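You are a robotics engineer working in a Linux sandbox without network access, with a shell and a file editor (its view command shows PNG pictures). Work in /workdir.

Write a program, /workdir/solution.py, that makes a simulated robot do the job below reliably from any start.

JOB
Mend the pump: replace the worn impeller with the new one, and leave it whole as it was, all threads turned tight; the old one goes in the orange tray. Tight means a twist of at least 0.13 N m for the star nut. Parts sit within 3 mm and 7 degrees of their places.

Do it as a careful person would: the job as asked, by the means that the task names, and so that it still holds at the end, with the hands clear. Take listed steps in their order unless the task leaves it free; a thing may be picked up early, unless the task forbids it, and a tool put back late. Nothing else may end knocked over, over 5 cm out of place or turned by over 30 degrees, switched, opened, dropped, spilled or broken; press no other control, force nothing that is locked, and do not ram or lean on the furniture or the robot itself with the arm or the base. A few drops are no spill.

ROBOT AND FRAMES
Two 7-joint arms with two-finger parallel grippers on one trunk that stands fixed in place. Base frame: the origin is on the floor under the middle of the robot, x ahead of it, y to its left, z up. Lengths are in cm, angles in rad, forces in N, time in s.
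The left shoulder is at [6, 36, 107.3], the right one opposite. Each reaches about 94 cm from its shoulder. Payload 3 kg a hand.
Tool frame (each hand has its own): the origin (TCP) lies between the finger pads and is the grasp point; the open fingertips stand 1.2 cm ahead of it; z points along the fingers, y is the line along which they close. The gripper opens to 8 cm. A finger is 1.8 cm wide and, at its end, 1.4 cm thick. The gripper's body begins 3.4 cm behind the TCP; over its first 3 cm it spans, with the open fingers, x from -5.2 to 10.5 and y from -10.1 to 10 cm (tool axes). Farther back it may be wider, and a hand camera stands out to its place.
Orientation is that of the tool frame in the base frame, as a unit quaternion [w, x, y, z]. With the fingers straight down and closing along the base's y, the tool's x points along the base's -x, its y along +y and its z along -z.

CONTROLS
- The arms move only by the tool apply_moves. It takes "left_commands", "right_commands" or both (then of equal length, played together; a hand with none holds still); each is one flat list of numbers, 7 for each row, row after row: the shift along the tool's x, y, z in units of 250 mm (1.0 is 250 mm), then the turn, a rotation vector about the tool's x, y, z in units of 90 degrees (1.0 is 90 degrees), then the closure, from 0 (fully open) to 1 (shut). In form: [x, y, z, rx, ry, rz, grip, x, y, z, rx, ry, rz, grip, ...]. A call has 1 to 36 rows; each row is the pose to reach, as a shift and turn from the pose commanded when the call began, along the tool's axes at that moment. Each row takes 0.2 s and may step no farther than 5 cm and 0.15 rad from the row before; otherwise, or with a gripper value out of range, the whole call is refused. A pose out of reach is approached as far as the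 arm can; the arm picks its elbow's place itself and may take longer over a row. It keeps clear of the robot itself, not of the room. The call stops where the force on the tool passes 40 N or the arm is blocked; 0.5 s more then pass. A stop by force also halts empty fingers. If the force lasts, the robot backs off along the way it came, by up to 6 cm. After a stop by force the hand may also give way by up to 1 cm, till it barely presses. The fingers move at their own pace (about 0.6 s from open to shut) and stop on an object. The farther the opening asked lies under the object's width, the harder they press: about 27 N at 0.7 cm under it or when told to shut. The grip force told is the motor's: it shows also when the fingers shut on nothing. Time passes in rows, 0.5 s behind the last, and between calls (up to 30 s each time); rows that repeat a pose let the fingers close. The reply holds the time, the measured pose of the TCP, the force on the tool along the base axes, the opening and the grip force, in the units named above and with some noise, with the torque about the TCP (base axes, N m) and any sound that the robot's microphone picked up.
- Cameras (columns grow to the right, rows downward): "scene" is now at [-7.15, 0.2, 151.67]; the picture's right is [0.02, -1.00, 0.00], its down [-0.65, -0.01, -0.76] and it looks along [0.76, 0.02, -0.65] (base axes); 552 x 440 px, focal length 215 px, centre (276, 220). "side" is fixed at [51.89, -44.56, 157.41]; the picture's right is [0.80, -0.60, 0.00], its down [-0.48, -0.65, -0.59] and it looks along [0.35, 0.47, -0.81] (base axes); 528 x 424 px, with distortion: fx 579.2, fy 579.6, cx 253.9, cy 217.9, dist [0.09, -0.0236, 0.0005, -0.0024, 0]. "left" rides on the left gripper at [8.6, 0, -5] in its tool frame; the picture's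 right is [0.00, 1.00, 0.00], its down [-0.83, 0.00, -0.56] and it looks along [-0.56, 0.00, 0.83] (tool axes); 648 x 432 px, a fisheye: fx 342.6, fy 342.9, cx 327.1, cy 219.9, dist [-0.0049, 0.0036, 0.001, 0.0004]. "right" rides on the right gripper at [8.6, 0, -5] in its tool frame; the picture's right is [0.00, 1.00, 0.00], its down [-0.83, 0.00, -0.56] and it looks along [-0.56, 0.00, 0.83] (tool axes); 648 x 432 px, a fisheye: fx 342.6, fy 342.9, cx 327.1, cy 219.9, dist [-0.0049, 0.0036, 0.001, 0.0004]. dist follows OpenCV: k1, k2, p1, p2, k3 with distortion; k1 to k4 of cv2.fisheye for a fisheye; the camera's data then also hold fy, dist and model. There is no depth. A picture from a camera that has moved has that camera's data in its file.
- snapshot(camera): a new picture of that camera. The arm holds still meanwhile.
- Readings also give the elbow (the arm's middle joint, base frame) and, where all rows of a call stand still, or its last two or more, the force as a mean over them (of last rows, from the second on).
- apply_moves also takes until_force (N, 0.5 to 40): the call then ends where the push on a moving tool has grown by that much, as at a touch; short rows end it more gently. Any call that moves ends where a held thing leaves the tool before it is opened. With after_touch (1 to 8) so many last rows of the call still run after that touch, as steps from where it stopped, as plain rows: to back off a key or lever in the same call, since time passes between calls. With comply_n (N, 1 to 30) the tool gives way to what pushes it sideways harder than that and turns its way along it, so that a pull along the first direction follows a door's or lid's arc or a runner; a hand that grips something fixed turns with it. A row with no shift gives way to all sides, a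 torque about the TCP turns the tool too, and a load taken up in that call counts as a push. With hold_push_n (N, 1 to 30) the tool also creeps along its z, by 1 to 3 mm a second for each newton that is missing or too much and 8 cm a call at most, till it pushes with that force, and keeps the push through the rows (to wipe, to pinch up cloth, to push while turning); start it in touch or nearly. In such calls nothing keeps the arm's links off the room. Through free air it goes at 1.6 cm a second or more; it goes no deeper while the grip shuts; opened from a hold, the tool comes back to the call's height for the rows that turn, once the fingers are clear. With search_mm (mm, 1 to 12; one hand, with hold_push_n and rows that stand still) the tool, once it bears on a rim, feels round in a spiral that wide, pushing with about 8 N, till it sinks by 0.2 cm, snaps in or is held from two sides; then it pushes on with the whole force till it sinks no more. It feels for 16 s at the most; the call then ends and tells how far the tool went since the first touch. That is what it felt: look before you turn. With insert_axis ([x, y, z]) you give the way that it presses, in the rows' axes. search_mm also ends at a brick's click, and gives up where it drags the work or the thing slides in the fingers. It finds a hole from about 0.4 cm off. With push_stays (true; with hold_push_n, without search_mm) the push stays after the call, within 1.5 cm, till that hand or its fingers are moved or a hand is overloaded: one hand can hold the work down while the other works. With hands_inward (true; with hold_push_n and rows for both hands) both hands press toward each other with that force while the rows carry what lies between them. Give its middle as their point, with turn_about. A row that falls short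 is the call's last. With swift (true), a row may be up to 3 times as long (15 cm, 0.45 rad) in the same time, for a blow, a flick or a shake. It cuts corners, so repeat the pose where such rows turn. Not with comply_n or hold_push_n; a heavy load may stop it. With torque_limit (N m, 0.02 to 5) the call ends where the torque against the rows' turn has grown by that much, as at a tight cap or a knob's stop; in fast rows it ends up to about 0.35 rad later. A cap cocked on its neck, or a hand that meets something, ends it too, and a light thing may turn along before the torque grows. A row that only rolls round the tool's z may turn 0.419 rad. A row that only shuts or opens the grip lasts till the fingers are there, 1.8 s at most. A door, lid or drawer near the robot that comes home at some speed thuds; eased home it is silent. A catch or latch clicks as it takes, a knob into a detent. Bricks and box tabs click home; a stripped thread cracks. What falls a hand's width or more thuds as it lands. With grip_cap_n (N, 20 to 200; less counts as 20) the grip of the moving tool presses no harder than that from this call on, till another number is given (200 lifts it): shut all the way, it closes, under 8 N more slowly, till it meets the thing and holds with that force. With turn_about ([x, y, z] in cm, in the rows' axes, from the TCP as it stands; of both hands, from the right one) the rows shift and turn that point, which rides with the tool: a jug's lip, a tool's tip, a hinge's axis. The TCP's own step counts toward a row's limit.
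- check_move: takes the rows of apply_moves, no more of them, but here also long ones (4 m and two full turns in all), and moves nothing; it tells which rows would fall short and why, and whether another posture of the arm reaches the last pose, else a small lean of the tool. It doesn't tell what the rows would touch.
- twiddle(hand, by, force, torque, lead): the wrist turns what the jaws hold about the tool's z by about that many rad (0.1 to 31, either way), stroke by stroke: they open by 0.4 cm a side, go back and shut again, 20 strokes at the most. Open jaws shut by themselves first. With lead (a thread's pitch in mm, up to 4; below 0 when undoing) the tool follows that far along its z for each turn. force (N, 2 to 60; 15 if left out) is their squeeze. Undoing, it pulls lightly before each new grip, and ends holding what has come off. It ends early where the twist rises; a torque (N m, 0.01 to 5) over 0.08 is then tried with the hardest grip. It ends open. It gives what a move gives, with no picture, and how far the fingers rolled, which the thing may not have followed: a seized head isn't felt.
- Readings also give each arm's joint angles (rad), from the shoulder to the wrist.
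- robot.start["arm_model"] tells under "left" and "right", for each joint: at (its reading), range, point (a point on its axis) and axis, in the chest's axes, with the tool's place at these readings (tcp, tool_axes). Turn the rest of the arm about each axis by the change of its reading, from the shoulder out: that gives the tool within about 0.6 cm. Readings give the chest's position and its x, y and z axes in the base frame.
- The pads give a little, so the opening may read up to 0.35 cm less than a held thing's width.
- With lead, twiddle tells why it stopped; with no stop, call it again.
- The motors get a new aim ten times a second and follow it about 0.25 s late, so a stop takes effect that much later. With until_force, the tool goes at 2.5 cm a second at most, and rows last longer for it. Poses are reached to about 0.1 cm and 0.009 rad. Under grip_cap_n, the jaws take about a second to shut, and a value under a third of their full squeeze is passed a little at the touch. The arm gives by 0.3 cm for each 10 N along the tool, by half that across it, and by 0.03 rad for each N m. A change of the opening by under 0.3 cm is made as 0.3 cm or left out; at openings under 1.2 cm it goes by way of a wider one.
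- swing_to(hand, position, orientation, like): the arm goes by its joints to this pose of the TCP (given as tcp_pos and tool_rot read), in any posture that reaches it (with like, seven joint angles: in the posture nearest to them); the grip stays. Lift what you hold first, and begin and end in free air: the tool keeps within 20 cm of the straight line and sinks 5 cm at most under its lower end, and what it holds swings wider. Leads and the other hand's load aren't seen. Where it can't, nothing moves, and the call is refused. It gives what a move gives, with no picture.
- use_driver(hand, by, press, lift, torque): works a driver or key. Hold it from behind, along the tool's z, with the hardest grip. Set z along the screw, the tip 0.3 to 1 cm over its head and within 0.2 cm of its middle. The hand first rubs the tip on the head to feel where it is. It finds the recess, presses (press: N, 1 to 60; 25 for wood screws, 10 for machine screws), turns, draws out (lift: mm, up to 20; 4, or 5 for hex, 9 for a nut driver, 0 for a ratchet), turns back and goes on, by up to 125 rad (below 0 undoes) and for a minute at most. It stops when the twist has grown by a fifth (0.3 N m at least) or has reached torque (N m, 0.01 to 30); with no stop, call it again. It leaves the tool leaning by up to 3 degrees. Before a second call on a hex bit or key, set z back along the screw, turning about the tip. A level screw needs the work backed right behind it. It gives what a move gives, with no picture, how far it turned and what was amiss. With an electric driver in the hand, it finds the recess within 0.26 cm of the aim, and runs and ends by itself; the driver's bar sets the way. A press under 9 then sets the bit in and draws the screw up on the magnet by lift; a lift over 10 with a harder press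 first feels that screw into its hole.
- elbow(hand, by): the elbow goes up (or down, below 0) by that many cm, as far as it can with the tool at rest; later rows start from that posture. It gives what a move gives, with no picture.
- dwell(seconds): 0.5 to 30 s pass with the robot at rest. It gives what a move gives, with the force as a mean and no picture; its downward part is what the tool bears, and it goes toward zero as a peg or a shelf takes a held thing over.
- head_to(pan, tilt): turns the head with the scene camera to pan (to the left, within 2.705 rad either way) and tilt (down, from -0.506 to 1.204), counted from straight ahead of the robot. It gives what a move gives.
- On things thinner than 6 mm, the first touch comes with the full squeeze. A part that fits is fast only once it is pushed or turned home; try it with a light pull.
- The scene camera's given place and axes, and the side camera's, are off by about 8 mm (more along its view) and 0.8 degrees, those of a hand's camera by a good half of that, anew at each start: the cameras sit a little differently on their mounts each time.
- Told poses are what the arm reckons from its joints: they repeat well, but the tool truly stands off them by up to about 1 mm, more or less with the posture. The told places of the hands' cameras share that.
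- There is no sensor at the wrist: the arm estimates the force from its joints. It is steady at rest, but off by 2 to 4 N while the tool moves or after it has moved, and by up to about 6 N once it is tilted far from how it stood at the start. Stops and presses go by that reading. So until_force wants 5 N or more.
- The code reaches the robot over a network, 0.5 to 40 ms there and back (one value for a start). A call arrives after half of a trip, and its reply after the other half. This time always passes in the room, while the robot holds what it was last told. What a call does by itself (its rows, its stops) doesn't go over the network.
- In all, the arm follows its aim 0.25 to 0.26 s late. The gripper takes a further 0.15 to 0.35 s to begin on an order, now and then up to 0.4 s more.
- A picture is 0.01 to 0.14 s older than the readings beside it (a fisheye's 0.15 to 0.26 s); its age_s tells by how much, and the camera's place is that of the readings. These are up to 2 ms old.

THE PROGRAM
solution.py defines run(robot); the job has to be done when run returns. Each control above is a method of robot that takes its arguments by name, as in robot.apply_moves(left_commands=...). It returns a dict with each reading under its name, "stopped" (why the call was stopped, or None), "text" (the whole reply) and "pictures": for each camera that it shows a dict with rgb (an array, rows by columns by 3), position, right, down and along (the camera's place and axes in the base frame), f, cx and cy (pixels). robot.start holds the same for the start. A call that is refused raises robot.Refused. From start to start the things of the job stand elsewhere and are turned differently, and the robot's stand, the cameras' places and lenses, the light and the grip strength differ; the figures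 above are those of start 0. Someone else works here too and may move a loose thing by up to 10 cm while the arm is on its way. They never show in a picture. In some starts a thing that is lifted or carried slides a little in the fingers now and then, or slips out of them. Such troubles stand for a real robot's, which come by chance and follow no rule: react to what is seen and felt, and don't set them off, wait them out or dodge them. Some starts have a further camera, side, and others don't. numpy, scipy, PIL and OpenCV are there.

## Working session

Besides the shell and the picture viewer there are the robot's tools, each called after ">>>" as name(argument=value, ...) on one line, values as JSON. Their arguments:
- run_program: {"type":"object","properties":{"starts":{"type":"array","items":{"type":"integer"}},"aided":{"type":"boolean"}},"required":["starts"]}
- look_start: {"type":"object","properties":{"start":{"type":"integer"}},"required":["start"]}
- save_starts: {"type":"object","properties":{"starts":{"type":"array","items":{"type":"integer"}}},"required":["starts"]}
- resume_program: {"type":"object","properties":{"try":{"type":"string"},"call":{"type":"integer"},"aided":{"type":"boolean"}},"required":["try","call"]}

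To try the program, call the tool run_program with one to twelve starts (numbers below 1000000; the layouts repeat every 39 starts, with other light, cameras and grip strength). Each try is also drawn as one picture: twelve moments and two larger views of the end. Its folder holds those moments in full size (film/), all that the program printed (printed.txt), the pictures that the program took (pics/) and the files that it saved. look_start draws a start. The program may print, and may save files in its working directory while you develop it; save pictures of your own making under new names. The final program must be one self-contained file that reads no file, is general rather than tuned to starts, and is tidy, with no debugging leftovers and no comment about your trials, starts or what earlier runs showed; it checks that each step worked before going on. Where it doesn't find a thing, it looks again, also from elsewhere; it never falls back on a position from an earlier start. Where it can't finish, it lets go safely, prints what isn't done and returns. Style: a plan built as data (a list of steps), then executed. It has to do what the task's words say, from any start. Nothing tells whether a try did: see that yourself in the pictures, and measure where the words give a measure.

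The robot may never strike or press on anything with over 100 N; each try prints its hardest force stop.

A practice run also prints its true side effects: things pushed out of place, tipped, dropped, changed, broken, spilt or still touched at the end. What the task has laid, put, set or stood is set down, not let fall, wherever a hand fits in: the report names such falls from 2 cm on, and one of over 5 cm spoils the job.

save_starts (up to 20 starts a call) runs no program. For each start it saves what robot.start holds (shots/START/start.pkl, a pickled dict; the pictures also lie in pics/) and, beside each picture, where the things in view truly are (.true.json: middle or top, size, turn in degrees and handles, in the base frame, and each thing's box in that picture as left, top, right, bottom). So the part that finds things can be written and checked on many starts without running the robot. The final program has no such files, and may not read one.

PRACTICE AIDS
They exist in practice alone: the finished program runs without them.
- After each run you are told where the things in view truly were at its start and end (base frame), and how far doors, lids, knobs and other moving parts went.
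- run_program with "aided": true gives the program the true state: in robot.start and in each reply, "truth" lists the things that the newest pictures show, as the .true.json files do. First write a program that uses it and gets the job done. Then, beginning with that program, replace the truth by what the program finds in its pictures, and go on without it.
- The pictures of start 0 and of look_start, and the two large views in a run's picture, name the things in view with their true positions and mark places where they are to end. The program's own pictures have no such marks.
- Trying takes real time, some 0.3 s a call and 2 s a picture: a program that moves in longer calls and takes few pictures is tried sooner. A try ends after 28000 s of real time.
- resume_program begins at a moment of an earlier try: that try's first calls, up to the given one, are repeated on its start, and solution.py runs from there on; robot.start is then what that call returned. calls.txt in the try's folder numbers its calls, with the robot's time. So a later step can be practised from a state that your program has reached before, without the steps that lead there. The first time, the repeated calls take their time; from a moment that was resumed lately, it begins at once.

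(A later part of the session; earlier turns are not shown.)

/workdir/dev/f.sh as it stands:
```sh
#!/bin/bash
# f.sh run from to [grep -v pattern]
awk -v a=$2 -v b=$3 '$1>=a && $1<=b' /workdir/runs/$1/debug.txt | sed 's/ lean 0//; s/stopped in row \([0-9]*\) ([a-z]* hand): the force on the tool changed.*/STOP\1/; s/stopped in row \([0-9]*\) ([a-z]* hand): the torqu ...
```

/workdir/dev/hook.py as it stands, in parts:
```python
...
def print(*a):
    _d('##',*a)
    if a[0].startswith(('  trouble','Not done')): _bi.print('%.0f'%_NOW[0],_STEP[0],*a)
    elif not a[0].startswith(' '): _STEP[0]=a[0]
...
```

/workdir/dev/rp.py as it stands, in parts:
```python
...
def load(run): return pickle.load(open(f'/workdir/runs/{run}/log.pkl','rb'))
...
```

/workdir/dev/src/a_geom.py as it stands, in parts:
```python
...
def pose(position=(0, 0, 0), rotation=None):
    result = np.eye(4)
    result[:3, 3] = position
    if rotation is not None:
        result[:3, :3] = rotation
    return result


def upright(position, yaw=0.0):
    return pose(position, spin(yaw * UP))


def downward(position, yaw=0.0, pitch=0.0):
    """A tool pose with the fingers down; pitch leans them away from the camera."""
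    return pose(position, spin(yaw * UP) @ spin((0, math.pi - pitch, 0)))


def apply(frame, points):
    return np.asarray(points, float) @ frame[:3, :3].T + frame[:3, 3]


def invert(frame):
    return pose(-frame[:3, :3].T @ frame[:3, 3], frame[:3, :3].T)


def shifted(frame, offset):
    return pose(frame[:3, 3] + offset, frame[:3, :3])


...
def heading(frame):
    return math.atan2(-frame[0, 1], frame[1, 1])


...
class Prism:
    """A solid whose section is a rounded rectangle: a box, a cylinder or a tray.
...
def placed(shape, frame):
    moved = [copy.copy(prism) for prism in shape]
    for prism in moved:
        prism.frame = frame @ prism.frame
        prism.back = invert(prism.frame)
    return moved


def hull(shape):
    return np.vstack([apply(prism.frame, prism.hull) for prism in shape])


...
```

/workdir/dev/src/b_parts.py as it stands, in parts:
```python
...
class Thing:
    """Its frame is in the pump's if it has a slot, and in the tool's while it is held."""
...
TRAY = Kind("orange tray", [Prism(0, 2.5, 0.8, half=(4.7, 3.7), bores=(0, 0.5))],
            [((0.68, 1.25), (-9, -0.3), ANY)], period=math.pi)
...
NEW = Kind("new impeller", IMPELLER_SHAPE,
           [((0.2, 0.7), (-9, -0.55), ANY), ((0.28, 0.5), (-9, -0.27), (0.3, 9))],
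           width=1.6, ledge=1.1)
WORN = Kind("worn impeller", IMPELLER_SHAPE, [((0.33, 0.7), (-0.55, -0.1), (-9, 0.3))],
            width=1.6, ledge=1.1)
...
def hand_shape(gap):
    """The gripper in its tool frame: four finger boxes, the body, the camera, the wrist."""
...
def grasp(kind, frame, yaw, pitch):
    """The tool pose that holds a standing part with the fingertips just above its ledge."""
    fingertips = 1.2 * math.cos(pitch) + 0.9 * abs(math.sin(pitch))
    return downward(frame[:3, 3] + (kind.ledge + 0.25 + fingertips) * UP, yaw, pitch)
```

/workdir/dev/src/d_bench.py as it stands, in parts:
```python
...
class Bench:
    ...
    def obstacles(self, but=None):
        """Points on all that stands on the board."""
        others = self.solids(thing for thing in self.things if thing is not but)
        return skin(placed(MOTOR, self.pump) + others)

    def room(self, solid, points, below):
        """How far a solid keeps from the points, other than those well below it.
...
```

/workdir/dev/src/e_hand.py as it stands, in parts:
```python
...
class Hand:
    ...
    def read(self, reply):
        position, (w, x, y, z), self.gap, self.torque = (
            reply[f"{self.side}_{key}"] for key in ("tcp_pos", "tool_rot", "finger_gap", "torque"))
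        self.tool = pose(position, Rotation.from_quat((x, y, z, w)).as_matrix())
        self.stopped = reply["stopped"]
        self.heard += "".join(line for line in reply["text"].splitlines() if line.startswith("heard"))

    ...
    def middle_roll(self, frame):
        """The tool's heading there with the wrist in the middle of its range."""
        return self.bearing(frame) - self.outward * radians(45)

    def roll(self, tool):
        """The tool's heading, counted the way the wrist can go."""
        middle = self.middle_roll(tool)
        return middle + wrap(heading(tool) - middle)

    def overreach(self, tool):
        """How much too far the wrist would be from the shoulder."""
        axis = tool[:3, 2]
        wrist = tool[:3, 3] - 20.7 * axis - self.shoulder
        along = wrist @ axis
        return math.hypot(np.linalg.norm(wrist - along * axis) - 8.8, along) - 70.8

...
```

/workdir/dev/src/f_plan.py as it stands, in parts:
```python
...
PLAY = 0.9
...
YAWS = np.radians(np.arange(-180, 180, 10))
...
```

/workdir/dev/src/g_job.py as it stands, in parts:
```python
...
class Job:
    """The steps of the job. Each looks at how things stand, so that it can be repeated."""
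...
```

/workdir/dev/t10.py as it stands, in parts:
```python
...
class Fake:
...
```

```bash
cd /workdir; ls runs/017_start39; cat runs/017_start39/printed.txt; python3 - <<'EOF'
import pickle
L=pickle.load(open('/workdir/runs/017_start39/log.pkl','rb'))['log']
print(L[-3]['truth'])
EOF
```

```text
calls.txt
debug.txt
film
film.png
log.pkl
pics
printed.txt
solution.py
787 screw on star nut 2   trouble: the hand has no way to get there
end t=1194 real=2335 cpu=90 rss=206
[{'name': 'new impeller', 'centre': [77.0, 1.1, 80.7], 'size': [4.4, 4.4, 2.0], 'yaw': -104.0, 'tilt': 0, 'foot_top_z': [79.7, 81.7]}, {'name': 'pump housing', 'centre': [76.5, 1.0, 82.0], 'size': [8.2, 10.6, 4.7], 'yaw': -91.0, 'tilt': 0, 'foot_top_z': [79.7, 84.4]}, {'name': 'impeller keeper', 'centre': [77.0, 1.1, 82.4], 'size': [1.4, 1.4, 1.4], 'yaw': -93.0, 'tilt': 0, 'foot_top_z': [81.7, 83.1]}, {'name': 'star nut', 'centre': [81.2, 1.0, 83.1], 'size': [2.1, 2.0, 1.4], 'yaw': 169.0, 'tilt': 0, 'foot_top_z': [82.4, 83.8]}, {'name': 'star nut', 'centre': [74.6, 4.5, 83.1], 'size': [2.1, 2.0, 1.4], 'yaw': -53.0, 'tilt': 0, 'foot_top_z': [82.4, 83.8]}, {'name': 'star nut', 'centre': [74.5, -2.4, 83.1], 'size': [2.1, 2.0, 1.4], 'yaw': 105.0, 'tilt': 0, 'foot_top_z': [82.4, 83.8]}, {'name': 'worn impeller', 'centre': [81.9, -18.4, 76.5], 'size': [4.4, 4.4, 2.0], 'yaw': -78.0, 'tilt': 0, 'foot_top_z': [75.5, 77.5]}, {'name': 'pump scrap', 'top': [81.5, -18.4, 75.5], 'size': [10.4, 8.4], 'yaw': -90.0}]
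```

```bash
cd /workdir; cat dev/t12.py dev/t10.py; python3 - <<'EOF'
import pickle,numpy as np
L=pickle.load(open('/workdir/dev/layouts.pkl','rb'))
print(type(L)); 
k=list(L)[0] if isinstance(L,dict) else 0
print(L[k])
EOF
dev/f.sh 017_start56 560 640 'xxx' 170 | head -60
```

```text
exec(open('/workdir/dev/t10.py').read().split('for s in map')[0])
s=int(sys.argv[1])
st=pickle.load(open(f'/workdir/shots/{s}/start.pkl','rb')); j=Job(Fake(st)); b=j.bench; h=j.left; l=L[s]
print(l, j.left.shoulder, j.right.shoulder)
b.level=75.1; b.pump=pose((*l['c'],79.7)); b.board=Prism(-1,0,half=(14.7,32.7),frame=pose((l['c'][0]-2.5,l['c'][1],75.1)))
b.things=[Thing(WORN,pose(),IMPELLER_SLOT)]+[Thing(NEW,pose((*l['new'],75.1))),Thing(TRAY,upright((*l['tray'],75.1),radians(l['tyaw'])))]
j.left.tool=j.left.rest; j.right.tool=j.right.rest
sp=b.free_spots(WORN,j.hands); print([np.round(x[:2,3],1).tolist() for x in sp])
for hh in j.hands:
    print(hh.side,'direct',desc(picking(b,hh,b.things[0],b.tray_spots())))
    print(hh.side,'to spots',desc(picking(b,hh,b.things[0],sp)))
    for p in PITCHES:
        print('  pitch %.0f'%math.degrees(p), [ '%.1f'%min(hh.overreach(grasp(WORN,t,y,p)) for y in YAWS) for t in b.tray_spots()], [len(ranked(b,hh,[grasp(WORN,t,y,p) for y in YAWS],WORN)) for t in b.tray_spots()])
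exec(open('/workdir/dev/vt.py').read().split('def mkview')[0])
L=pickle.load(open('/workdir/dev/layouts.pkl','rb'))
class Fake:
    def __init__(s,st): s.start=st
def desc(t): 
    if t is None: return 'NONE'
    p=-math.degrees(math.asin(t[2,0])); return '%.0f/%.0f'%(math.degrees(heading(t)),p)
for s in map(int,sys.argv[1:]) if sys.argv[1:] else range(39):
    t0=time.time()
    st=pickle.load(open(f'/workdir/shots/{s}/start.pkl','rb')); j=Job(Fake(st)); b=j.bench; h=j.left; l=L[s]
    b.level=75.1; b.pump=pose((*l['c'],79.7)); b.board=Prism(-1,0,half=(14.7,32.7),frame=pose((l['c'][0]-2.5,l['c'][1],75.1)))
    b.things=[Thing(sl.kinds[-1],sl.seat,sl) for sl in SLOTS]+[Thing(NEW,pose((*l['new'],75.1))),Thing(TRAY,upright((*l['tray'],75.1),radians(l['tyaw'])))]
    out=[]; h.tool=j.overview(h); j.right.tool=j.right.rest
    def go(h,t):
        a,e=route(b,h,t); bad=sum(h.overreach(q)>0.7 for q in h.line(a,e,2)); h.tool=t
        if bad: out.append('UNREACH%d'%bad)
    def carry(th,targets,slot=None):
        for hh in j.hands:
            t=picking(b,hh,th,targets)
            if t is not None: break
        else:
            out.append('relay'); sp=b.free_spots(th.kind,j.hands)
            if not sp or not th.slot: out.append('RELAY'); b.things.remove(th); return
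            carry(th,sp); return carry(b.things[-1],targets,slot)
        go(hh,raised(t,4)); ld=Thing(th.kind,invert(t)@b.where(th)); b.things.remove(th); hh.load=ld; hh.tool=raised(t,th.slot.pin+.8 if th.slot else 1.5)
        p=placing(b,hh,ld,targets); go(hh,raised(p,slot.pin+1 if slot else 3)); hh.load=None; hh.tool=raised(p,4)
        b.things.append(Thing(th.kind,slot.seat,slot) if slot else Thing(th.kind,p@ld.frame)); out.append(('R' if hh is j.right else '')+desc(t)+'>'+desc(p).split('/')[0])
    for sl in NUT_SLOTS:
        t,a=stroke(b,h,b.in_slot(sl),1); out.append('[%s %.0f]'%(desc(t),math.degrees(a))); go(h,raised(t,4)); carry(b.in_slot(sl),b.free_spots(NUT,[h]))
    for sl in (HOUSING_SLOT,KEEPER_SLOT): carry(b.in_slot(sl),b.free_spots(b.in_slot(sl).kind,[h]))
    sp=[(t.frame[:2,3]-l['c']).round().astype(int).tolist() for t in b.things[-5:]]
    out.append('T'); carry(b.in_slot(IMPELLER_SLOT),b.tray_spots()); out.append('|')
    for sl in SLOTS if "RELAY" not in out else []: carry(j.find(sl.kinds[0]),[b.pump@sl.seat],sl)
    print(s,' '.join(out),'%.0fs'%(time.time()-t0))
    if s in(0,25): print(sp)
<class 'dict'>
{'c': array([77.,  1.]), 'new': array([79.4, 12.8]), 'tray': array([ 81.5, -18.5]), 'tyaw': -90.0}
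  560.5   225 l n4 [71.0, 0.39, 81.74] yaw -30 lean 11 gap 2.52 F [-1.3, 0.5, -1.7]  
  560.5 pic 226
  560.5     things oran(88,0) hous(82,29) new (70,-8) worn(71,0) keep(70,11) star(76,21) star(82,21) star(70,17)
  560.5     fit locate [-0.017, 0.02, -0.0, 0.0] [0.91]
  560.5 ##   trouble: neither hand can take the worn impeller there
  565.4   227 l n3 [71.01, 0.49, 82.09] yaw -30 lean 11 gap 2.52 F [-1.9, 0.3, -1.1]  
  568.1   228 l n11 [77.58, 10.47, 105.99] yaw -0 gap 7.95 F [-0.8, 0.7, 0.1]  
  568.9   229 l n1 [77.58, 10.47, 105.99] yaw -0 gap 7.95 F [-0.7, 0.8, 0.1]  
  568.9 pic 230
  576.2   231 l n11 [71.14, 0.46, 81.8] yaw -30 lean 11 gap 2.52 F [-2.2, -0.1, 0.8]  
  577.0   232 l n1 [71.14, 0.46, 81.81] yaw -30 lean 11 gap 2.52 F [-2.2, -0.1, 0.7]  
  577.0 pic 233
  577.0     fit locate [-0.019, 0.024, -0.0, -0.0] [0.9]
  579.1   234 l n3 [71.07, 0.48, 81.81] yaw -30 lean 11 gap 2.52 F [-0.9, 1.3, -0.2]  
  581.4   235 l n9 [71.01, 0.53, 77.75] yaw -30 lean 11 gap 2.52 F [-2.5, 0.2, 1.0] UF8 
  582.6   236 l n3 [71.13, 0.41, 77.86] yaw -30 lean 11 gap 2.52 F [-3.2, 1.2, 0.1]  
  583.7   237 l n1 [71.13, 0.41, 77.89] yaw -30 lean 11 gap 1.6 F [-3.2, 0.5, 0.7]  
  584.9   238 l n3 [71.04, 0.48, 79.31] yaw -30 lean 11 gap 1.6 F [-1.6, 0.0, -0.9]  
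  586.6   239 l n5 [71.28, 0.38, 80.88] yaw -30 lean 11 gap 1.6 F [-1.2, 0.6, 0.0]  
  586.6 pic 240
  586.6     fit measure_load [-0.089, 0.081, -0.001, -0.001, 0.001, 0.023] [0.81]
  586.6     things oran(88,0) hous(82,29) new (70,-8) keep(70,11) star(76,21) star(82,21) star(70,17)
  588.3   241 l n3 [71.11, 0.28, 80.88] yaw -30 lean 12 gap 1.6 F [-1.3, 1.3, -0.2]  
  590.0   242 l n6 [71.1, 0.32, 78.34] yaw -30 lean 11 gap 1.6 F [-2.3, 0.2, 0.8] UF6 
  592.1   243 l n10 [71.09, 0.36, 77.84] yaw -30 lean 11 gap 1.6 F [-2.3, 0.3, 1.1] UF6 STOP8
  593.3   244 l n1 [71.09, 0.35, 77.83] yaw -30 lean 11 gap 2.49 F [-2.3, 0.1, 0.8]  
  594.6   245 l n4 [71.1, 0.39, 81.81] yaw -30 lean 11 gap 2.49 F [-1.8, 0.6, -1.9]  
  594.6 pic 246
  594.6     things oran(88,0) hous(82,29) new (70,-8) worn(71,0) keep(70,11) star(76,21) star(82,21) star(70,17)
  594.6     fit locate [-0.023, 0.025, -0.0, 0.0] [0.9]
  594.6 ##   trouble: neither hand can take the worn impeller there
  599.5   247 l n3 [71.12, 0.38, 82.03] yaw -30 lean 11 gap 2.49 F [-3.2, 0.8, -2.5]  
  602.2   248 l n11 [77.33, 10.5, 106.07] yaw 0 gap 7.98 F [-2.5, -0.4, -0.9]  
  603.0   249 l n1 [77.33, 10.49, 106.08] yaw 0 gap 7.98 F [-2.5, -0.3, -0.9]  
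  603.0 pic 250
  609.9   251 l n11 [71.04, 0.49, 81.82] yaw -30 lean 11 gap 2.52 F [-1.3, 0.6, -0.2]  
  610.6   252 l n1 [71.04, 0.49, 81.84] yaw -30 lean 11 gap 2.52 F [-1.4, 0.6, -0.1]  
  610.6 pic 253
  610.6     fit locate [-0.028, 0.022, -0.0, -0.0] [0.93]
  612.7   254 l n3 [71.04, 0.49, 81.83] yaw -30 lean 11 gap 2.52 F [-1.4, 0.5, -0.2]  
  615.0   255 l n9 [71.04, 0.44, 77.73] yaw -30 lean 11 gap 2.52 F [-1.6, 0.0, 0.3] UF8 
  616.2   256 l n3 [71.04, 0.43, 77.74] yaw -30 lean 11 gap 2.52 F [-2.0, 0.2, 1.1]  
  617.3   257 l n1 [71.06, 0.43, 77.86] yaw -30 lean 11 gap 1.6 F [-1.8, -0.6, 1.4]  
  618.5   258 l n3 [71.05, 0.43, 79.3] yaw -30 lean 11 gap 1.6 F [-1.1, -0.8, -0.4]  
  620.2   259 l n5 [71.17, 0.35, 80.84] yaw -30 lean 11 gap 1.6 F [-1.4, -0.1, -1.9]  
  620.2 pic 260
  620.2     fit measure_load [-0.062, 0.052, 0.003, -0.001, 0.001, 0.015] [0.85]
  620.2     things oran(88,0) hous(82,29) new (70,-8) keep(70,11) star(76,21) star(82,21) star(70,17)
  621.9   261 l n3 [71.06, 0.42, 80.9] yaw -30 lean 11 gap 1.6 F [-1.1, 1.0, -0.3]  
  623.6   262 l n6 [71.12, 0.36, 78.31] yaw -30 lean 11 gap 1.6 F [-0.9, 0.8, 0.9] UF6 
  625.6   263 l n10 [71.14, 0.37, 77.82] yaw -30 lean 11 gap 1.6 F [-1.3, 1.3, -0.3] UF6 STOP7
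  626.8   264 l n1 [71.14, 0.36, 77.82] yaw -30 lean 11 gap 2.49 F [-1.5, 1.1, -0.4]  
  628.1   265 l n4 [71.07, 0.4, 81.83] yaw -30 lean 11 gap 2.49 F [-2.2, 0.7, -0.9]  
  628.1 pic 266
  628.1     things oran(88,0) hous(82,29) new (70,-8) worn(71,0) keep(70,11) star(76,21) star(82,21) star(70,17)
  628.1     fit locate [-0.03, 0.021, -0.0, -0.0] [0.89]
  628.1 ##   trouble: neither hand can take the worn impeller there
  633.6   267 l n3 [71.09, 0.39, 82.06] yaw -30 lean 11 gap 2.49 F [-1.1, 0.0, -0.2]  
  636.3   268 l n11 [77.52, 10.52, 106.02] yaw -0 gap 8.01 F [-1.1, 1.1, 0.5]  
  637.1   269 l n1 [77.53, 10.51, 106.0] yaw -0 gap 8.01 F [-1.0, 1.0, 0.4]  
```

```bash
cd /workdir; python3 - <<'EOF'
import pickle,numpy as np
L=pickle.load(open('/workdir/dev/layouts.pkl','rb'))
for s in range(39):
    l=L[s]; t=l['tray']; print(s,l['c'],'new',l['new'],'tray',t,l['tyaw'],'dL %.1f dR %.1f'%(np.hypot(t[0]-6,t[1]-36),np.hypot(t[0]-6,t[1]+36)), 'new dL %.1f dR %.1f'%(np.hypot(l['new'][0]-6,l['new'][1]-36),np.hypot(l['new'][0]-6,l['new'][1]+36)))
EOF
python3 dev/t12.py 17; python3 dev/t12.py 3
```

```text
0 [77.  1.] new [79.4 12.8] tray [ 81.5 -18.5] -90.0 dL 93.1 dR 77.5 new dL 77.0 dR 88.1
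1 [77. 16.] new [67.6 -1.9] tray [83.2  3.1] -97.0 dL 83.9 dR 86.5 new dL 72.3 dR 70.4
2 [77. 11.] new [67.3 -1.2] tray [81.7 -4.3] -55.0 dL 85.8 dR 82.1 new dL 71.7 dR 70.5
3 [82. 11.] new [68.7 10.6] tray [85.8 -1.5] -67.0 dL 88.2 dR 86.9 new dL 67.6 dR 78.1
4 [77. 11.] new [68.  -3.1] tray [82.8 -3.3] 45.0 dL 86.3 dR 83.5 new dL 73.3 dR 70.2
5 [82. 21.] new [68.6 12.3] tray [87.3  6.3] -127.0 dL 86.6 dR 91.6 new dL 66.9 dR 79.1
6 [77. 11.] new [68.1 -1.9] tray [82.  -2.1] -103.0 dL 85.0 dR 83.2 new dL 72.8 dR 70.8
7 [77. 11.] new [71.2  2.3] tray [81.5 -8.5] -90.0 dL 87.6 dR 80.4 new dL 73.4 dR 75.6
8 [77. 11.] new [69.6 -9.4] tray [81.5 -8.5] -90.0 dL 87.6 dR 80.4 new dL 78.1 dR 68.9
9 [77. 16.] new [70.  -4.3] tray [83.1  3.6] -19.0 dL 83.6 dR 86.7 new dL 75.6 dR 71.4
10 [77. 11.] new [63.1  4.9] tray [83.1 -3.4] 141.0 dL 86.6 dR 83.7 new dL 65.0 dR 70.2
11 [77.  6.] new [73.4 17.1] tray [ 81.5 -13.5] -90.0 dL 90.3 dR 78.8 new dL 70.0 dR 85.8
12 [82. 11.] new [71.5 -1.2] tray [87.1 -4.4] 10.0 dL 90.6 dR 87.0 new dL 75.3 dR 74.2
13 [77. 11.] new [63.1 -4.2] tray [80.8 -1.5] -65.0 dL 83.7 dR 82.4 new dL 69.8 dR 65.4
14 [77.  6.] new [63.4  1.3] tray [ 81.5 -13.5] -90.0 dL 90.3 dR 78.8 new dL 67.1 dR 68.5
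15 [77. 16.] new [66.6  5.1] tray [80.6  1.1] 97.0 dL 82.4 dR 83.3 new dL 68.0 dR 73.2
16 [77. 11.] new [76.4  3. ] tray [81.5 -8.5] -90.0 dL 87.6 dR 80.4 new dL 77.8 dR 80.5
17 [82. 11.] new [69.7 -8.3] tray [87.7  0.6] -3.0 dL 89.0 dR 89.5 new dL 77.6 dR 69.5
18 [77.  1.] new [ 71.6 -18.8] tray [ 83. -14.] 132.0 dL 91.8 dR 80.1 new dL 85.5 dR 67.8
19 [77. 11.] new [67.5 -8.1] tray [80.6 -1.5] 177.0 dL 83.5 dR 82.2 new dL 75.7 dR 67.5
20 [77. 11.] new [69.6 -8.5] tray [82.1 -4.8] -112.0 dL 86.3 dR 82.2 new dL 77.6 dR 69.3
21 [77.  1.] new [63.5 -7.9] tray [ 80.6 -12.6] 39.0 dL 89.0 dR 78.2 new dL 72.3 dR 64.0
22 [77.  6.] new [71.9 -9.1] tray [83.4 -6.5] 75.0 dL 88.3 dR 82.8 new dL 79.9 dR 71.2
23 [82. 16.] new [78.5  2.9] tray [88.4  4.5] 91.0 dL 88.2 dR 91.8 new dL 79.7 dR 82.3
24 [77. 11.] new [62.9  7.5] tray [81.5 -8.5] -90.0 dL 87.6 dR 80.4 new dL 63.6 dR 71.6
25 [82. 11.] new [69.8 -6.1] tray [86.5 -8.5] -90.0 dL 92.0 dR 85.1 new dL 76.4 dR 70.5
26 [77.  1.] new [ 68.2 -18.1] tray [ 80.6 -14.4] -81.0 dL 90.0 dR 77.7 new dL 82.4 dR 64.7
27 [82. 16.] new [68.9 -2. ] tray [86.3  3.1] -101.0 dL 86.8 dR 89.3 new dL 73.5 dR 71.5
28 [77.  1.] new [71.9 13.1] tray [ 80.8 -15.3] -108.0 dL 90.7 dR 77.6 new dL 69.8 dR 82.2
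29 [77. 11.] new [65.2 -5.3] tray [81.5 -8.5] -90.0 dL 87.6 dR 80.4 new dL 72.2 dR 66.7
30 [77.  1.] new [76.7 10.5] tray [ 81.5 -18.5] -90.0 dL 93.1 dR 77.5 new dL 75.2 dR 84.6
31 [77. 16.] new [68.6 -2.2] tray [84.2  4.3] 83.0 dL 84.4 dR 88.0 new dL 73.3 dR 71.1
32 [77. 11.] new [71.   2.6] tray [83.7 -2. ] 161.0 dL 86.5 dR 84.8 new dL 73.1 dR 75.6
33 [82. 16.] new [69.3  8.8] tray [85.7 -0.1] 158.0 dL 87.5 dR 87.4 new dL 68.9 dR 77.5
34 [77. 11.] new [72.1 -7.1] tray [81.5 -8.5] -90.0 dL 87.6 dR 80.4 new dL 78.9 dR 72.1
35 [77.  1.] new [ 68.2 -11. ] tray [ 81.5 -18.5] -90.0 dL 93.1 dR 77.5 new dL 78.0 dR 67.0
36 [77.  6.] new [68.5 17.2] tray [ 81.5 -13.5] -90.0 dL 90.3 dR 78.8 new dL 65.3 dR 82.1
37 [77.  6.] new [68.6 -7.8] tray [ 81.5 -13.5] -90.0 dL 90.3 dR 78.8 new dL 76.4 dR 68.7
38 [77. 21.] new [74.6 11.4] tray [81.5  1.5] -90.0 dL 83.0 dR 84.3 new dL 72.9 dR 83.4
{'c': array([82., 11.]), 'new': array([69.7, -8.3]), 'tray': array([87.7,  0.6]), 'tyaw': -3.0} [  6.0144  36.0076 107.29  ] [  5.9856 -35.9924 107.29  ]
[[70.8, 0.8], [73.8, -0.7], [72.3, -0.7], [75.3, -2.2], [76.8, -2.2]]
left direct -120/-33
left to spots -0/11
  pitch 0 ['9.9', '10.3', '9.5', '7.8', '11.9', '8.3', '7.4', '12.4', '11.5'] [0, 0, 0, 0, 0, 0, 0, 0, 0]
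  pitch 11 ['6.4', '6.8', '5.9', '4.3', '8.4', '4.8', '3.9', '8.8', '8.0'] [0, 0, 0, 0, 0, 0, 0, 0, 0]
  pitch -11 ['6.4', '6.8', '5.9', '4.3', '8.4', '4.8', '3.9', '8.8', '8.0'] [0, 0, 0, 0, 0, 0, 0, 0, 0]
  pitch 22 ['3.5', '3.9', '3.1', '1.5', '5.5', '1.9', '1.0', '5.9', '5.1'] [0, 0, 0, 0, 0, 0, 0, 0, 0]
  pitch -22 ['3.5', '3.9', '3.1', '1.5', '5.5', '1.9', '1.0', '5.9', '5.1'] [0, 0, 0, 0, 0, 0, 0, 0, 0]
  pitch 27 ['2.5', '2.9', '2.0', '0.4', '4.5', '0.9', '0.0', '4.9', '4.1'] [0, 0, 0, 0, 0, 0, 0, 0, 0]
  pitch -33 ['1.5', '1.9', '1.1', '-0.5', '3.5', '-0.1', '-0.9', '3.9', '3.1'] [0, 0, 0, 0, 0, 1, 0, 0, 0]
right direct NONE
right to spots NONE
  pitch 0 ['10.4', '9.8', '10.9', '8.4', '12.3', '7.9', '9.0', '11.8', '12.9'] [0, 0, 0, 0, 0, 0, 0, 0, 0]
  pitch 11 ['6.9', '6.3', '7.4', '4.9', '8.8', '4.4', '5.5', '8.3', '9.3'] [0, 0, 0, 0, 0, 0, 0, 0, 0]
  pitch -11 ['6.9', '6.3', '7.4', '4.9', '8.8', '4.4', '5.5', '8.3', '9.3'] [0, 0, 0, 0, 0, 0, 0, 0, 0]
  pitch 22 ['4.0', '3.5', '4.5', '2.1', '5.9', '1.5', '2.6', '5.4', '6.5'] [0, 0, 0, 0, 0, 0, 0, 0, 0]
  pitch -22 ['4.0', '3.5', '4.5', '2.1', '5.9', '1.5', '2.6', '5.4', '6.5'] [0, 0, 0, 0, 0, 0, 0, 0, 0]
  pitch 27 ['3.0', '2.4', '3.5', '1.0', '4.9', '0.5', '1.6', '4.4', '5.4'] [0, 0, 0, 0, 0, 0, 0, 0, 0]
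  pitch -33 ['2.0', '1.4', '2.5', '0.1', '3.9', '-0.5', '0.6', '3.4', '4.4'] [0, 0, 0, 0, 0, 0, 0, 0, 0]
{'c': array([82., 11.]), 'new': array([68.7, 10.6]), 'tray': array([85.8, -1.5]), 'tyaw': -67.0} [  6.0044  35.9976 107.3   ] [  5.9756 -36.0024 107.3   ]
[[70.8, 0.8], [72.3, -0.7], [73.8, -2.2], [72.3, -2.2], [73.8, -3.7], [75.3, -3.7], [73.8, -5.2], [75.3, -5.2], [72.3, -6.7], [70.8, -6.7], [72.3, -8.2], [70.8, -8.2]]
left direct -120/-33
left to spots -0/11
  pitch 0 ['9.0', '8.2', '9.8', '7.4', '10.7', '6.6', '8.2', '9.9', '11.5'] [0, 0, 0, 0, 0, 0, 0, 0, 0]
  pitch 11 ['5.5', '4.7', '6.3', '3.9', '7.1', '3.1', '4.7', '6.4', '7.9'] [0, 0, 0, 0, 0, 0, 0, 0, 0]
  pitch -11 ['5.5', '4.7', '6.3', '3.9', '7.1', '3.1', '4.7', '6.4', '7.9'] [0, 0, 0, 0, 0, 0, 0, 0, 0]
  pitch 22 ['2.7', '1.9', '3.4', '1.0', '4.3', '0.3', '1.8', '3.5', '5.1'] [0, 0, 0, 0, 0, 0, 0, 0, 0]
  pitch -22 ['2.7', '1.9', '3.4', '1.0', '4.3', '0.3', '1.8', '3.5', '5.1'] [0, 0, 0, 0, 0, 0, 0, 0, 0]
  pitch 27 ['1.6', '0.8', '2.4', '0.0', '3.2', '-0.8', '0.8', '2.5', '4.0'] [0, 0, 0, 0, 0, 0, 0, 0, 0]
  pitch -33 ['0.6', '-0.1', '1.4', '-0.9', '2.2', '-1.7', '-0.2', '1.5', '3.0'] [0, 2, 0, 0, 0, 0, 0, 0, 0]
right direct NONE
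right to spots NONE
  pitch 0 ['7.8', '6.6', '9.0', '7.9', '7.8', '6.7', '9.1', '6.6', '9.0'] [0, 0, 0, 0, 0, 0, 0, 0, 0]
  pitch 11 ['4.3', '3.1', '5.5', '4.4', '4.3', '3.2', '5.5', '3.1', '5.5'] [0, 0, 0, 0, 0, 0, 0, 0, 0]
  pitch -11 ['4.3', '3.1', '5.5', '4.4', '4.3', '3.2', '5.5', '3.1', '5.5'] [0, 0, 0, 0, 0, 0, 0, 0, 0]
  pitch 22 ['1.5', '0.3', '2.6', '1.5', '1.5', '0.3', '2.7', '0.3', '2.6'] [0, 0, 0, 0, 0, 0, 0, 0, 0]
  pitch -22 ['1.5', '0.3', '2.6', '1.5', '1.5', '0.3', '2.7', '0.3', '2.6'] [0, 0, 0, 0, 0, 0, 0, 0, 0]
  pitch 27 ['0.4', '-0.7', '1.6', '0.5', '0.4', '-0.7', '1.7', '-0.7', '1.6'] [0, 4, 0, 0, 0, 2, 0, 5, 0]
  pitch -33 ['-0.5', '-1.7', '0.6', '-0.5', '-0.5', '-1.7', '0.7', '-1.7', '0.6'] [1, 2, 0, 0, 4, 0, 0, 5, 0]
```

```bash
cd /workdir; cat > dev/t15.py <<'EOF'
exec(open('/workdir/dev/t10.py').read().split('for s in map')[0])
for s in map(int,sys.argv[1:]):
    st=pickle.load(open(f'/workdir/shots/{s}/start.pkl','rb')); j=Job(Fake(st)); b=j.bench; l=L[s]
    b.level=75.1; b.pump=pose((*l['c'],79.7)); b.board=Prism(-1,0,half=(14.7,32.7),frame=pose((l['c'][0]-2.5,l['c'][1],75.1)))
    tray=Thing(TRAY,upright((*l['tray'],75.1),radians(l['tyaw'])))
    b.things=[Thing(NEW,pose((*l['new'],75.1))),tray]
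    pts=b.obstacles(); shape=hand_shape(WORN.width+PLAY)
    print('layout',s)
    for hh in j.hands:
      for ext in ((2.2,1.2),(2.6,1.6)):
        row=[]
        for gp,tilt in ((0,0),(22,0),(27,0),(-22,0),(-33,0),(-40,0),(0,22),(0,-22),(0,-33),(-11,-22),(-22,-22),(-11,-33)):
            lf=invert(grasp(WORN,pose(),0,radians(gp))); best=(99,)
            cands=[]
            for x,y in itertools.product(np.linspace(-ext[0],ext[0],5),np.linspace(-ext[1],ext[1],3)):
                spot=apply(tray.frame,(x,y,0.4))
                for yaw in YAWS:
                    t=downward((0,0,0),yaw,radians(gp+tilt)); f=t@lf
                    low=hull(placed(WORN.shape,f))[:,2].min()
                    t=shifted(t,spot-np.r_[f[:2,3],low])
                    if abs(hh.roll(t)-hh.middle_roll(t))<radians(145): cands.append((hh.overreach(t),t))
            cands.sort(key=lambda c:c[0])
            for o,t in cands:
                if o>2: row.append('%d/%d: --'%(gp,tilt)); break
                if b.room(placed(shape,t),pts,0.15)>0.25: row.append('%d/%d:%.1f@%.0f'%(gp,tilt,o,math.degrees(heading(t)))); break
        print(' ',hh.side[0],ext[0],'  '.join(row))
EOF
python3 dev/t15.py 17 3 23 12 33 5 27 25 0 18
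```

```text
layout 17
  l 2.2 0/0: --  22/0:1.9@-20  27/0:0.9@-20  -22/0:1.9@160  -33/0:-0.1@160  -40/0: --  0/22:0.9@-20  0/-22:0.9@160  0/-33:-0.6@160  -11/-22:-1.2@160  -22/-22:1.9@-150  -11/-33:1.2@-150
  l 2.6 0/0: --  22/0: --  27/0: --  -22/0: --  -33/0: --  -40/0: --  0/22:0.7@-30  0/-22:0.7@150  0/-33:-0.6@160  -11/-22:-1.4@150  -22/-22: --  -11/-33:1.9@170
  r 2.2 0/0: --  22/0: --  27/0:1.2@50  -22/0: --  -33/0:1.5@-150  -40/0:0.7@-150  0/22:0.8@40  0/-22:1.1@-180  0/-33:1.5@170  -11/-22:0.4@-150  -22/-22:-2.6@-150  -11/-33:-3.0@-150
  r 2.6 0/0: --  22/0:1.2@40  27/0:0.2@40  -22/0: --  -33/0:0.2@-150  -40/0:-0.6@-150  0/22:1.2@-10  0/-22:1.2@170  0/-33:1.3@160  -11/-22:1.5@160  -22/-22: --  -11/-33:0.5@-150
layout 3
  l 2.2 0/0: --  22/0:0.3@-20  27/0:0.0@-30  -22/0:0.3@160  -33/0:-0.9@150  -40/0:-0.9@150  0/22:-0.7@-20  0/-22:-0.7@160  0/-33:-1.6@150  -11/-22:-2.0@150  -22/-22:-0.8@150  -11/-33:-1.6@-160
  l 2.6 0/0: --  22/0:-0.3@-20  27/0:-1.3@-30  -22/0:-0.3@160  -33/0:-1.3@150  -40/0:-1.2@150  0/22:0.7@-20  0/-22:0.7@160  0/-33:-0.8@150  -11/-22:-0.4@150  -22/-22:-0.8@-160  -11/-33:-1.1@-160
  r 2.2 0/0: --  22/0:0.3@20  27/0:-0.7@20  -22/0:0.3@-160  -33/0:-1.7@-160  -40/0:-2.5@-160  0/22:-0.7@20  0/-22:-0.7@-160  0/-33:-3.2@-160  -11/-22:-2.8@-160  -22/-22:-3.9@-160  -11/-33:-4.3@-160
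  r 2.6 0/0: --  22/0:-0.1@20  27/0:-1.1@20  -22/0:-0.1@-160  -33/0:-2.1@-160  -40/0:-2.8@-160  0/22:-1.1@20  0/-22:-1.1@-160  0/-33:-3.6@-160  -11/-22:-3.2@-160  -22/-22:-4.2@-160  -11/-33:-4.7@-160
layout 23
  l 2.2 0/0: --  22/0:1.6@-20  27/0:0.6@-30  -22/0:1.3@150  -33/0:-0.3@170  -40/0:-0.8@160  0/22:0.7@-30  0/-22:0.3@150  0/-33:-1.7@170  -11/-22:-1.4@170  -22/-22:-1.7@160  -11/-33:-2.2@160
  l 2.6 0/0: --  22/0:1.3@-30  27/0:0.3@-10  -22/0:0.8@150  -33/0:-0.3@160  -40/0:-1.0@160  0/22:0.3@-30  0/-22:0.3@150  0/-33:-1.7@160  -11/-22:-1.7@170  -22/-22:-1.9@160  -11/-33:-2.3@150
  r 2.2 0/0: --  22/0: --  27/0: --  -22/0: --  -33/0: --  -40/0:1.5@-150  0/22: --  0/-22: --  0/-33:0.8@-160  -11/-22:1.2@-150  -22/-22:0.0@-150  -11/-33:-0.4@-150
  r 2.6 0/0: --  22/0: --  27/0: --  -22/0: --  -33/0:1.7@-150  -40/0:1.0@-150  0/22: --  0/-22: --  0/-33:0.8@-160  -11/-22:1.2@-150  -22/-22:0.1@-150  -11/-33:-0.4@-150
layout 12
  l 2.2 0/0: --  22/0: --  27/0:1.5@-30  -22/0: --  -33/0:0.6@150  -40/0:-0.2@150  0/22:1.6@-30  0/-22:1.6@150  0/-33:-0.2@150  -11/-22:-0.5@150  -22/-22:-0.9@150  -11/-33:-1.3@150
  l 2.6 0/0: --  22/0: --  27/0:1.0@-30  -22/0: --  -33/0:0.0@150  -40/0:-0.7@150  0/22: --  0/-22: --  0/-33:-0.1@170  -11/-22:-0.1@160  -22/-22:-1.2@150  -11/-33:-1.4@170
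  r 2.2 0/0: --  22/0:-0.8@20  27/0:-1.8@20  -22/0:-0.8@-160  -33/0:-2.8@-160  -40/0:-3.5@-160  0/22:-1.8@20  0/-22:-1.8@-160  0/-33:-4.3@-160  -11/-22:-3.9@-160  -22/-22:-4.9@-160  -11/-33:-5.3@-160
  r 2.6 0/0: --  22/0:-1.0@20  27/0:-2.0@20  -22/0:-1.0@-160  -33/0:-2.9@-160  -40/0:-3.7@-160  0/22:-2.0@20  0/-22:-2.0@-160  0/-33:-4.4@-160  -11/-22:-4.0@-160  -22/-22:-5.1@-160  -11/-33:-5.5@-160
layout 33
  l 2.2 0/0: --  22/0:-0.2@-20  27/0:-1.2@-20  -22/0:-0.2@160  -33/0:-2.2@160  -40/0:-2.9@150  0/22:-1.2@-20  0/-22:-1.2@160  0/-33:-3.6@150  -11/-22:-3.3@150  -22/-22:-4.2@160  -11/-33:-4.6@160
  l 2.6 0/0: --  22/0:-0.6@-20  27/0:-1.6@-20  -22/0:-0.6@160  -33/0:-2.5@150  -40/0:-3.3@150  0/22:-1.6@-20  0/-22:-1.6@160  0/-33:-4.0@150  -11/-22:-3.6@150  -22/-22:-4.1@-180  -11/-33:-4.5@-180
  r 2.2 0/0: --  22/0:-0.4@20  27/0:-1.4@20  -22/0:-0.4@-160  -33/0:-2.4@-160  -40/0:-3.1@-160  0/22:-1.4@20  0/-22:-1.4@-160  0/-33:-3.8@-160  -11/-22:-3.5@-160  -22/-22:-4.5@-160  -11/-33:-4.9@-160
  r 2.6 0/0: --  22/0:-1.0@20  27/0:-2.0@20  -22/0:-1.0@-160  -33/0:-2.9@-160  -40/0:-3.7@-160  0/22:-0.8@40  0/-22:-0.1@-180  0/-33:-2.4@-180  -11/-22:-2.6@-170  -22/-22:-5.1@-160  -11/-33:-3.7@-180
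layout 5
  l 2.2 0/0: --  22/0:-0.7@-20  27/0:-1.7@-20  -22/0:-0.7@160  -33/0:-2.7@160  -40/0:-3.4@160  0/22:-1.7@-20  0/-22:-1.7@160  0/-33:-4.1@160  -11/-22:-3.8@160  -22/-22:-4.7@150  -11/-33:-5.1@150
  l 2.6 0/0: --  22/0:-0.8@-20  27/0:-2.0@-10  -22/0:-0.8@160  -33/0:-3.0@170  -40/0:-3.8@170  0/22:-1.8@-20  0/-22:-1.8@160  0/-33:-4.3@160  -11/-22:-3.9@160  -22/-22:-4.8@150  -11/-33:-3.9@160
  r 2.2 0/0: --  22/0: --  27/0: --  -22/0: --  -33/0:1.6@-150  -40/0:0.8@-150  0/22: --  0/-22: --  0/-33:0.5@-170  -11/-22:0.5@-150  -22/-22:-0.6@-150  -11/-33:-1.0@-150
  r 2.6 0/0: --  22/0: --  27/0: --  -22/0: --  -33/0:1.1@-150  -40/0:0.3@-150  0/22: --  0/-22: --  0/-33:0.3@-150  -11/-22:0.7@-150  -22/-22:-0.9@-170  -11/-33:-0.9@-150
layout 27
  l 2.2 0/0: --  22/0:-0.1@-20  27/0:-1.1@-20  -22/0:-0.1@160  -33/0:-2.1@160  -40/0:-2.6@150  0/22:-1.1@-20  0/-22:-1.1@160  0/-33:-3.3@150  -11/-22:-3.0@160  -22/-22:-3.1@-180  -11/-33:-3.4@-180
  l 2.6 0/0: --  22/0:-0.5@-20  27/0:-1.6@-20  -22/0:-0.5@160  -33/0:-2.3@160  -40/0:-3.0@150  0/22:-1.5@-20  0/-22:-1.5@160  0/-33:-3.7@150  -11/-22:-3.3@150  -22/-22:-2.9@-170  -11/-33:-3.3@-170
  r 2.2 0/0: --  22/0:1.6@30  27/0:0.5@30  -22/0:1.6@-150  -33/0:-0.4@-150  -40/0:-1.2@-150  0/22:0.6@30  0/-22:0.6@-150  0/-33:-1.3@-150  -11/-22:-1.5@-150  -22/-22:-2.6@-150  -11/-33:-3.0@-150
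  r 2.6 0/0: --  22/0:1.0@30  27/0:-0.0@30  -22/0:1.0@-150  -33/0:-1.0@-150  -40/0:-1.7@-150  0/22:0.8@20  0/-22:0.8@-160  0/-33:-1.4@-170  -11/-22:-1.3@-160  -22/-22:-2.4@-150  -11/-33:-2.8@-160
layout 25
  l 2.2 0/0: --  22/0: --  27/0: --  -22/0: --  -33/0: --  -40/0:1.5@150  0/22: --  0/-22: --  0/-33:1.2@170  -11/-22:1.2@150  -22/-22:0.1@150  -11/-33:-0.4@150
  l 2.6 0/0: --  22/0: --  27/0: --  -22/0: --  -33/0:1.7@150  -40/0:1.0@150  0/22: --  0/-22: --  0/-33:1.0@160  -11/-22:1.2@150  -22/-22:0.1@150  -11/-33:-0.3@150
  r 2.2 0/0: --  22/0:-2.2@20  27/0:-3.2@20  -22/0:-2.2@-160  -33/0:-4.2@-160  -40/0:-4.9@-160  0/22:-3.2@20  0/-22:-3.2@-160  0/-33:-5.6@-170  -11/-22:-5.3@-160  -22/-22:-6.3@-160  -11/-33:-6.7@-160
  r 2.6 0/0: --  22/0:-2.6@30  27/0:-3.6@30  -22/0:-2.3@-160  -33/0:-4.3@-160  -40/0:-5.0@-160  0/22:-3.3@20  0/-22:-3.3@-160  0/-33:-5.7@-160  -11/-22:-5.4@-160  -22/-22:-6.4@-160  -11/-33:-6.8@-160
layout 0
  l 2.2 0/0: --  22/0: --  27/0: --  -22/0: --  -33/0: --  -40/0: --  0/22: --  0/-22: --  0/-33: --  -11/-22: --  -22/-22:1.0@140  -11/-33:0.6@140
  l 2.6 0/0: --  22/0: --  27/0: --  -22/0: --  -33/0: --  -40/0:1.9@140  0/22: --  0/-22: --  0/-33: --  -11/-22: --  -22/-22:1.2@140  -11/-33:0.8@150
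  r 2.2 0/0:-3.2@-180  22/0:-9.5@10  27/0:-10.4@10  -22/0:-9.5@-170  -33/0:-11.3@-170  -40/0:-11.9@-170  0/22:-10.5@10  0/-22:-10.5@-170  0/-33:-12.8@-170  -11/-22:-12.4@-170  -22/-22:-13.3@-170  -11/-33:-13.7@-170
  r 2.6 0/0:-3.7@-50  22/0:-9.6@10  27/0:-10.6@10  -22/0:-9.6@-170  -33/0:-11.5@-170  -40/0:-12.1@-170  0/22:-10.7@10  0/-22:-10.7@-170  0/-33:-13.0@-170  -11/-22:-12.6@-170  -22/-22:-13.5@-170  -11/-33:-13.9@-170
layout 18
  l 2.2 0/0: --  22/0: --  27/0: --  -22/0: --  -33/0:1.8@150  -40/0:1.0@150  0/22: --  0/-22: --  0/-33:0.3@150  -11/-22:0.7@150  -22/-22:-0.4@150  -11/-33:-0.8@140
  l 2.6 0/0: --  22/0: --  27/0: --  -22/0: --  -33/0:1.5@160  -40/0:0.9@150  0/22: --  0/-22: --  0/-33:0.3@150  -11/-22:0.6@150  -22/-22:-0.5@150  -11/-33:0.3@150
  r 2.2 0/0:-1.0@-180  22/0:-7.3@20  27/0:-8.2@20  -22/0:-7.3@-160  -33/0:-9.2@-160  -40/0:-9.8@-160  0/22:-8.3@20  0/-22:-8.3@-160  0/-33:-10.2@-160  -11/-22:-10.3@-160  -22/-22:-11.2@-160  -11/-33:-11.6@-160
  r 2.6 0/0:-1.5@-180  22/0:-7.7@10  27/0:-8.7@10  -22/0:-7.7@-170  -33/0:-9.6@-170  -40/0:-10.3@-170  0/22:-8.2@20  0/-22:-8.2@-160  0/-33:-10.6@-160  -11/-22:-10.2@-160  -22/-22:-11.1@-160  -11/-33:-11.5@-160
```

```bash
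cd /workdir; dev/f.sh 017_start39 765 830 'xxx' 170 | head -70
```

```text
  769.3   307 l n30 [74.69, -2.4, 83.88] yaw -154 gap 1.92 F [0.1, 2.1, -2.7] SW TORQUE15
  770.4   308 l n1 [74.69, -2.41, 83.88] yaw -154 gap 2.42 F [-0.9, 1.6, -2.6]  
  771.7   309 l n4 [74.66, -2.42, 87.86] yaw -154 gap 2.42 F [-0.8, 1.9, -2.3]  
  771.7 pic 310
  771.7     fit refit_pump [0.041, 0.042, -0.0, 0.007] [0.72]
  771.7     fit in_its_slot [-0.009, 0.03, -0.502, -0.0] [0.65]
  771.7 ## screw on star nut 2
  778.0   311 l n20 [66.27, 10.73, 80.54] yaw -30 gap 2.92 F [-1.1, 3.5, -1.2]  
  778.8   312 l n1 [66.24, 10.64, 80.54] yaw -30 gap 2.92 F [-1.4, 3.4, -1.2]  
  779.5   313 l n1 [66.24, 10.63, 80.54] yaw -30 gap 2.92 F [-1.4, 3.2, -1.1]  
  779.5 pic 314
  779.5     fit locate [-0.026, -0.013, -0.0, 0.0] [0.65]
  781.3   315 l n3 [66.31, 10.6, 80.55] yaw -30 gap 2.92 F [-1.2, 3.0, -0.9]  
  783.7   316 l n9 [66.28, 10.63, 76.56] yaw -30 gap 2.92 F [-2.0, 1.9, -1.1] UF8 
  784.8   317 l n3 [66.28, 10.63, 76.55] yaw -30 gap 2.92 F [-1.9, 1.9, -1.3]  
  785.9   318 l n1 [66.29, 10.63, 76.45] yaw -30 gap 2.0 F [-0.9, 1.6, -1.3]  
  787.0   319 l n3 [66.31, 10.65, 78.02] yaw -30 gap 2.0 F [-2.9, 1.6, -0.6]  
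  787.0 ##   trouble: the hand has no way to get there
  789.9   320 l n10 [76.58, 12.13, 79.44] yaw -50 gap 2.0 F [-2.9, 1.7, -3.2]  
  789.9 pic 321
  789.9     fit measure_load [0.006, 0.018, 0.001, 0.0, -0.0, 0.0] [0.54]
  789.9     things oran(82,-19) worn(82,-19) star(71,17)
  791.5   322 l n3 [76.66, 12.0, 79.43] yaw -50 gap 2.0 F [-3.1, 2.0, -2.0]  
  793.1   323 l n5 [76.61, 12.07, 77.0] yaw -50 gap 2.0 F [-1.0, 1.1, -2.9] UF6 
  795.1   324 l n11 [76.61, 12.05, 76.42] yaw -50 gap 2.0 F [-0.8, 3.3, -2.7] UF6 STOP7
  796.2   325 l n1 [76.62, 12.06, 76.41] yaw -50 gap 2.9 F [-0.8, 3.4, -2.6]  
  797.5   326 l n4 [76.56, 12.03, 80.4] yaw -50 gap 2.9 F [-0.8, 1.9, -3.1]  
  797.5 pic 327
  797.5     things oran(82,-19) worn(82,-19) star(71,17) star(77,12)
  797.5     fit locate [-0.081, -0.046, 0.0, -0.0] [0.68]
  798.9   328 l n3 [76.56, 12.03, 82.09] yaw -50 gap 2.9 F [-1.6, 1.6, -3.6]  
  801.7   329 l n11 [72.56, 1.53, 105.97] yaw 0 gap 8.0 F [0.1, 2.4, -1.2]  
  802.4   330 l n1 [72.56, 1.53, 105.95] yaw 0 gap 8.0 F [0.1, 2.3, -1.1]  
  802.4 pic 331
  805.9   332 l n11 [76.74, 12.13, 80.59] yaw -50 gap 2.86 F [-2.4, 1.7, 0.2]  
  806.6   333 l n1 [76.74, 12.13, 80.59] yaw -50 gap 2.86 F [-2.5, 1.8, 0.3]  
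  806.6 pic 334
  806.6     fit locate [-0.106, -0.049, 0.0, -0.0] [0.65]
  808.3   335 l n3 [76.63, 12.13, 80.53] yaw -50 gap 2.86 F [-2.6, 1.1, 0.6]  
  810.6   336 l n9 [76.63, 12.16, 76.51] yaw -50 gap 2.86 F [-0.3, 0.4, 1.3] UF8 
  811.8   337 l n3 [76.61, 12.17, 76.49] yaw -50 gap 2.86 F [-0.5, 0.4, 1.3]  
  812.7   338 l n1 [76.61, 12.17, 76.48] yaw -50 gap 2.0 F [-0.4, 0.4, 1.4]  
  813.8   339 l n3 [76.65, 12.17, 77.94] yaw -50 gap 2.0 F [-1.7, 1.8, 0.1]  
  816.8   340 l n11 [74.62, 4.4, 85.63] yaw -30 gap 2.0 F [-1.5, 2.1, -1.5]  
  816.8 pic 341
  816.8     fit measure_load [-0.049, 0.01, -0.005, 0.0, 0.0, -0.0] [0.64]
  816.8     things oran(82,-19) worn(82,-19) star(71,17)
  816.8     fit refit_pump [-0.069, 0.043, -0.0, -0.001] [0.69]
  820.1   342 l n7 [74.61, 4.62, 85.61] yaw -50 gap 2.0 F [-0.9, 1.0, -1.6]  
  820.1 pic 343
  820.1     fit measure_load [0.026, 0.03, 0.003, -0.0, 0.0, -0.001] [0.57]
  820.1     fit refit_pump [0.005, 0.038, -0.0, -0.002] [0.7]
  823.0   344 l n7 [74.54, 4.6, 85.65] yaw -30 gap 2.0 F [0.5, 0.0, 0.1]  
  823.0 pic 345
  823.0     fit measure_load [-0.073, -0.001, -0.005, 0.0, 0.0, 0.0] [0.63]
  823.0     fit refit_pump [0.019, -0.019, -0.0, 0.002] [0.7]
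  826.1   346 l n7 [74.62, 4.58, 85.63] yaw -50 gap 2.0 F [-0.7, 2.7, -1.5]  
  826.1 pic 347
  826.1     fit measure_load [0.027, 0.021, 0.002, -0.0, 0.0, -0.001] [0.59]
  826.1     fit refit_pump [-0.013, -0.015, -0.0, -0.002] [0.71]
  828.1   348 l n3 [74.53, 4.6, 85.65] yaw -50 gap 2.0 F [-1.1, 3.3, -0.9]  
```

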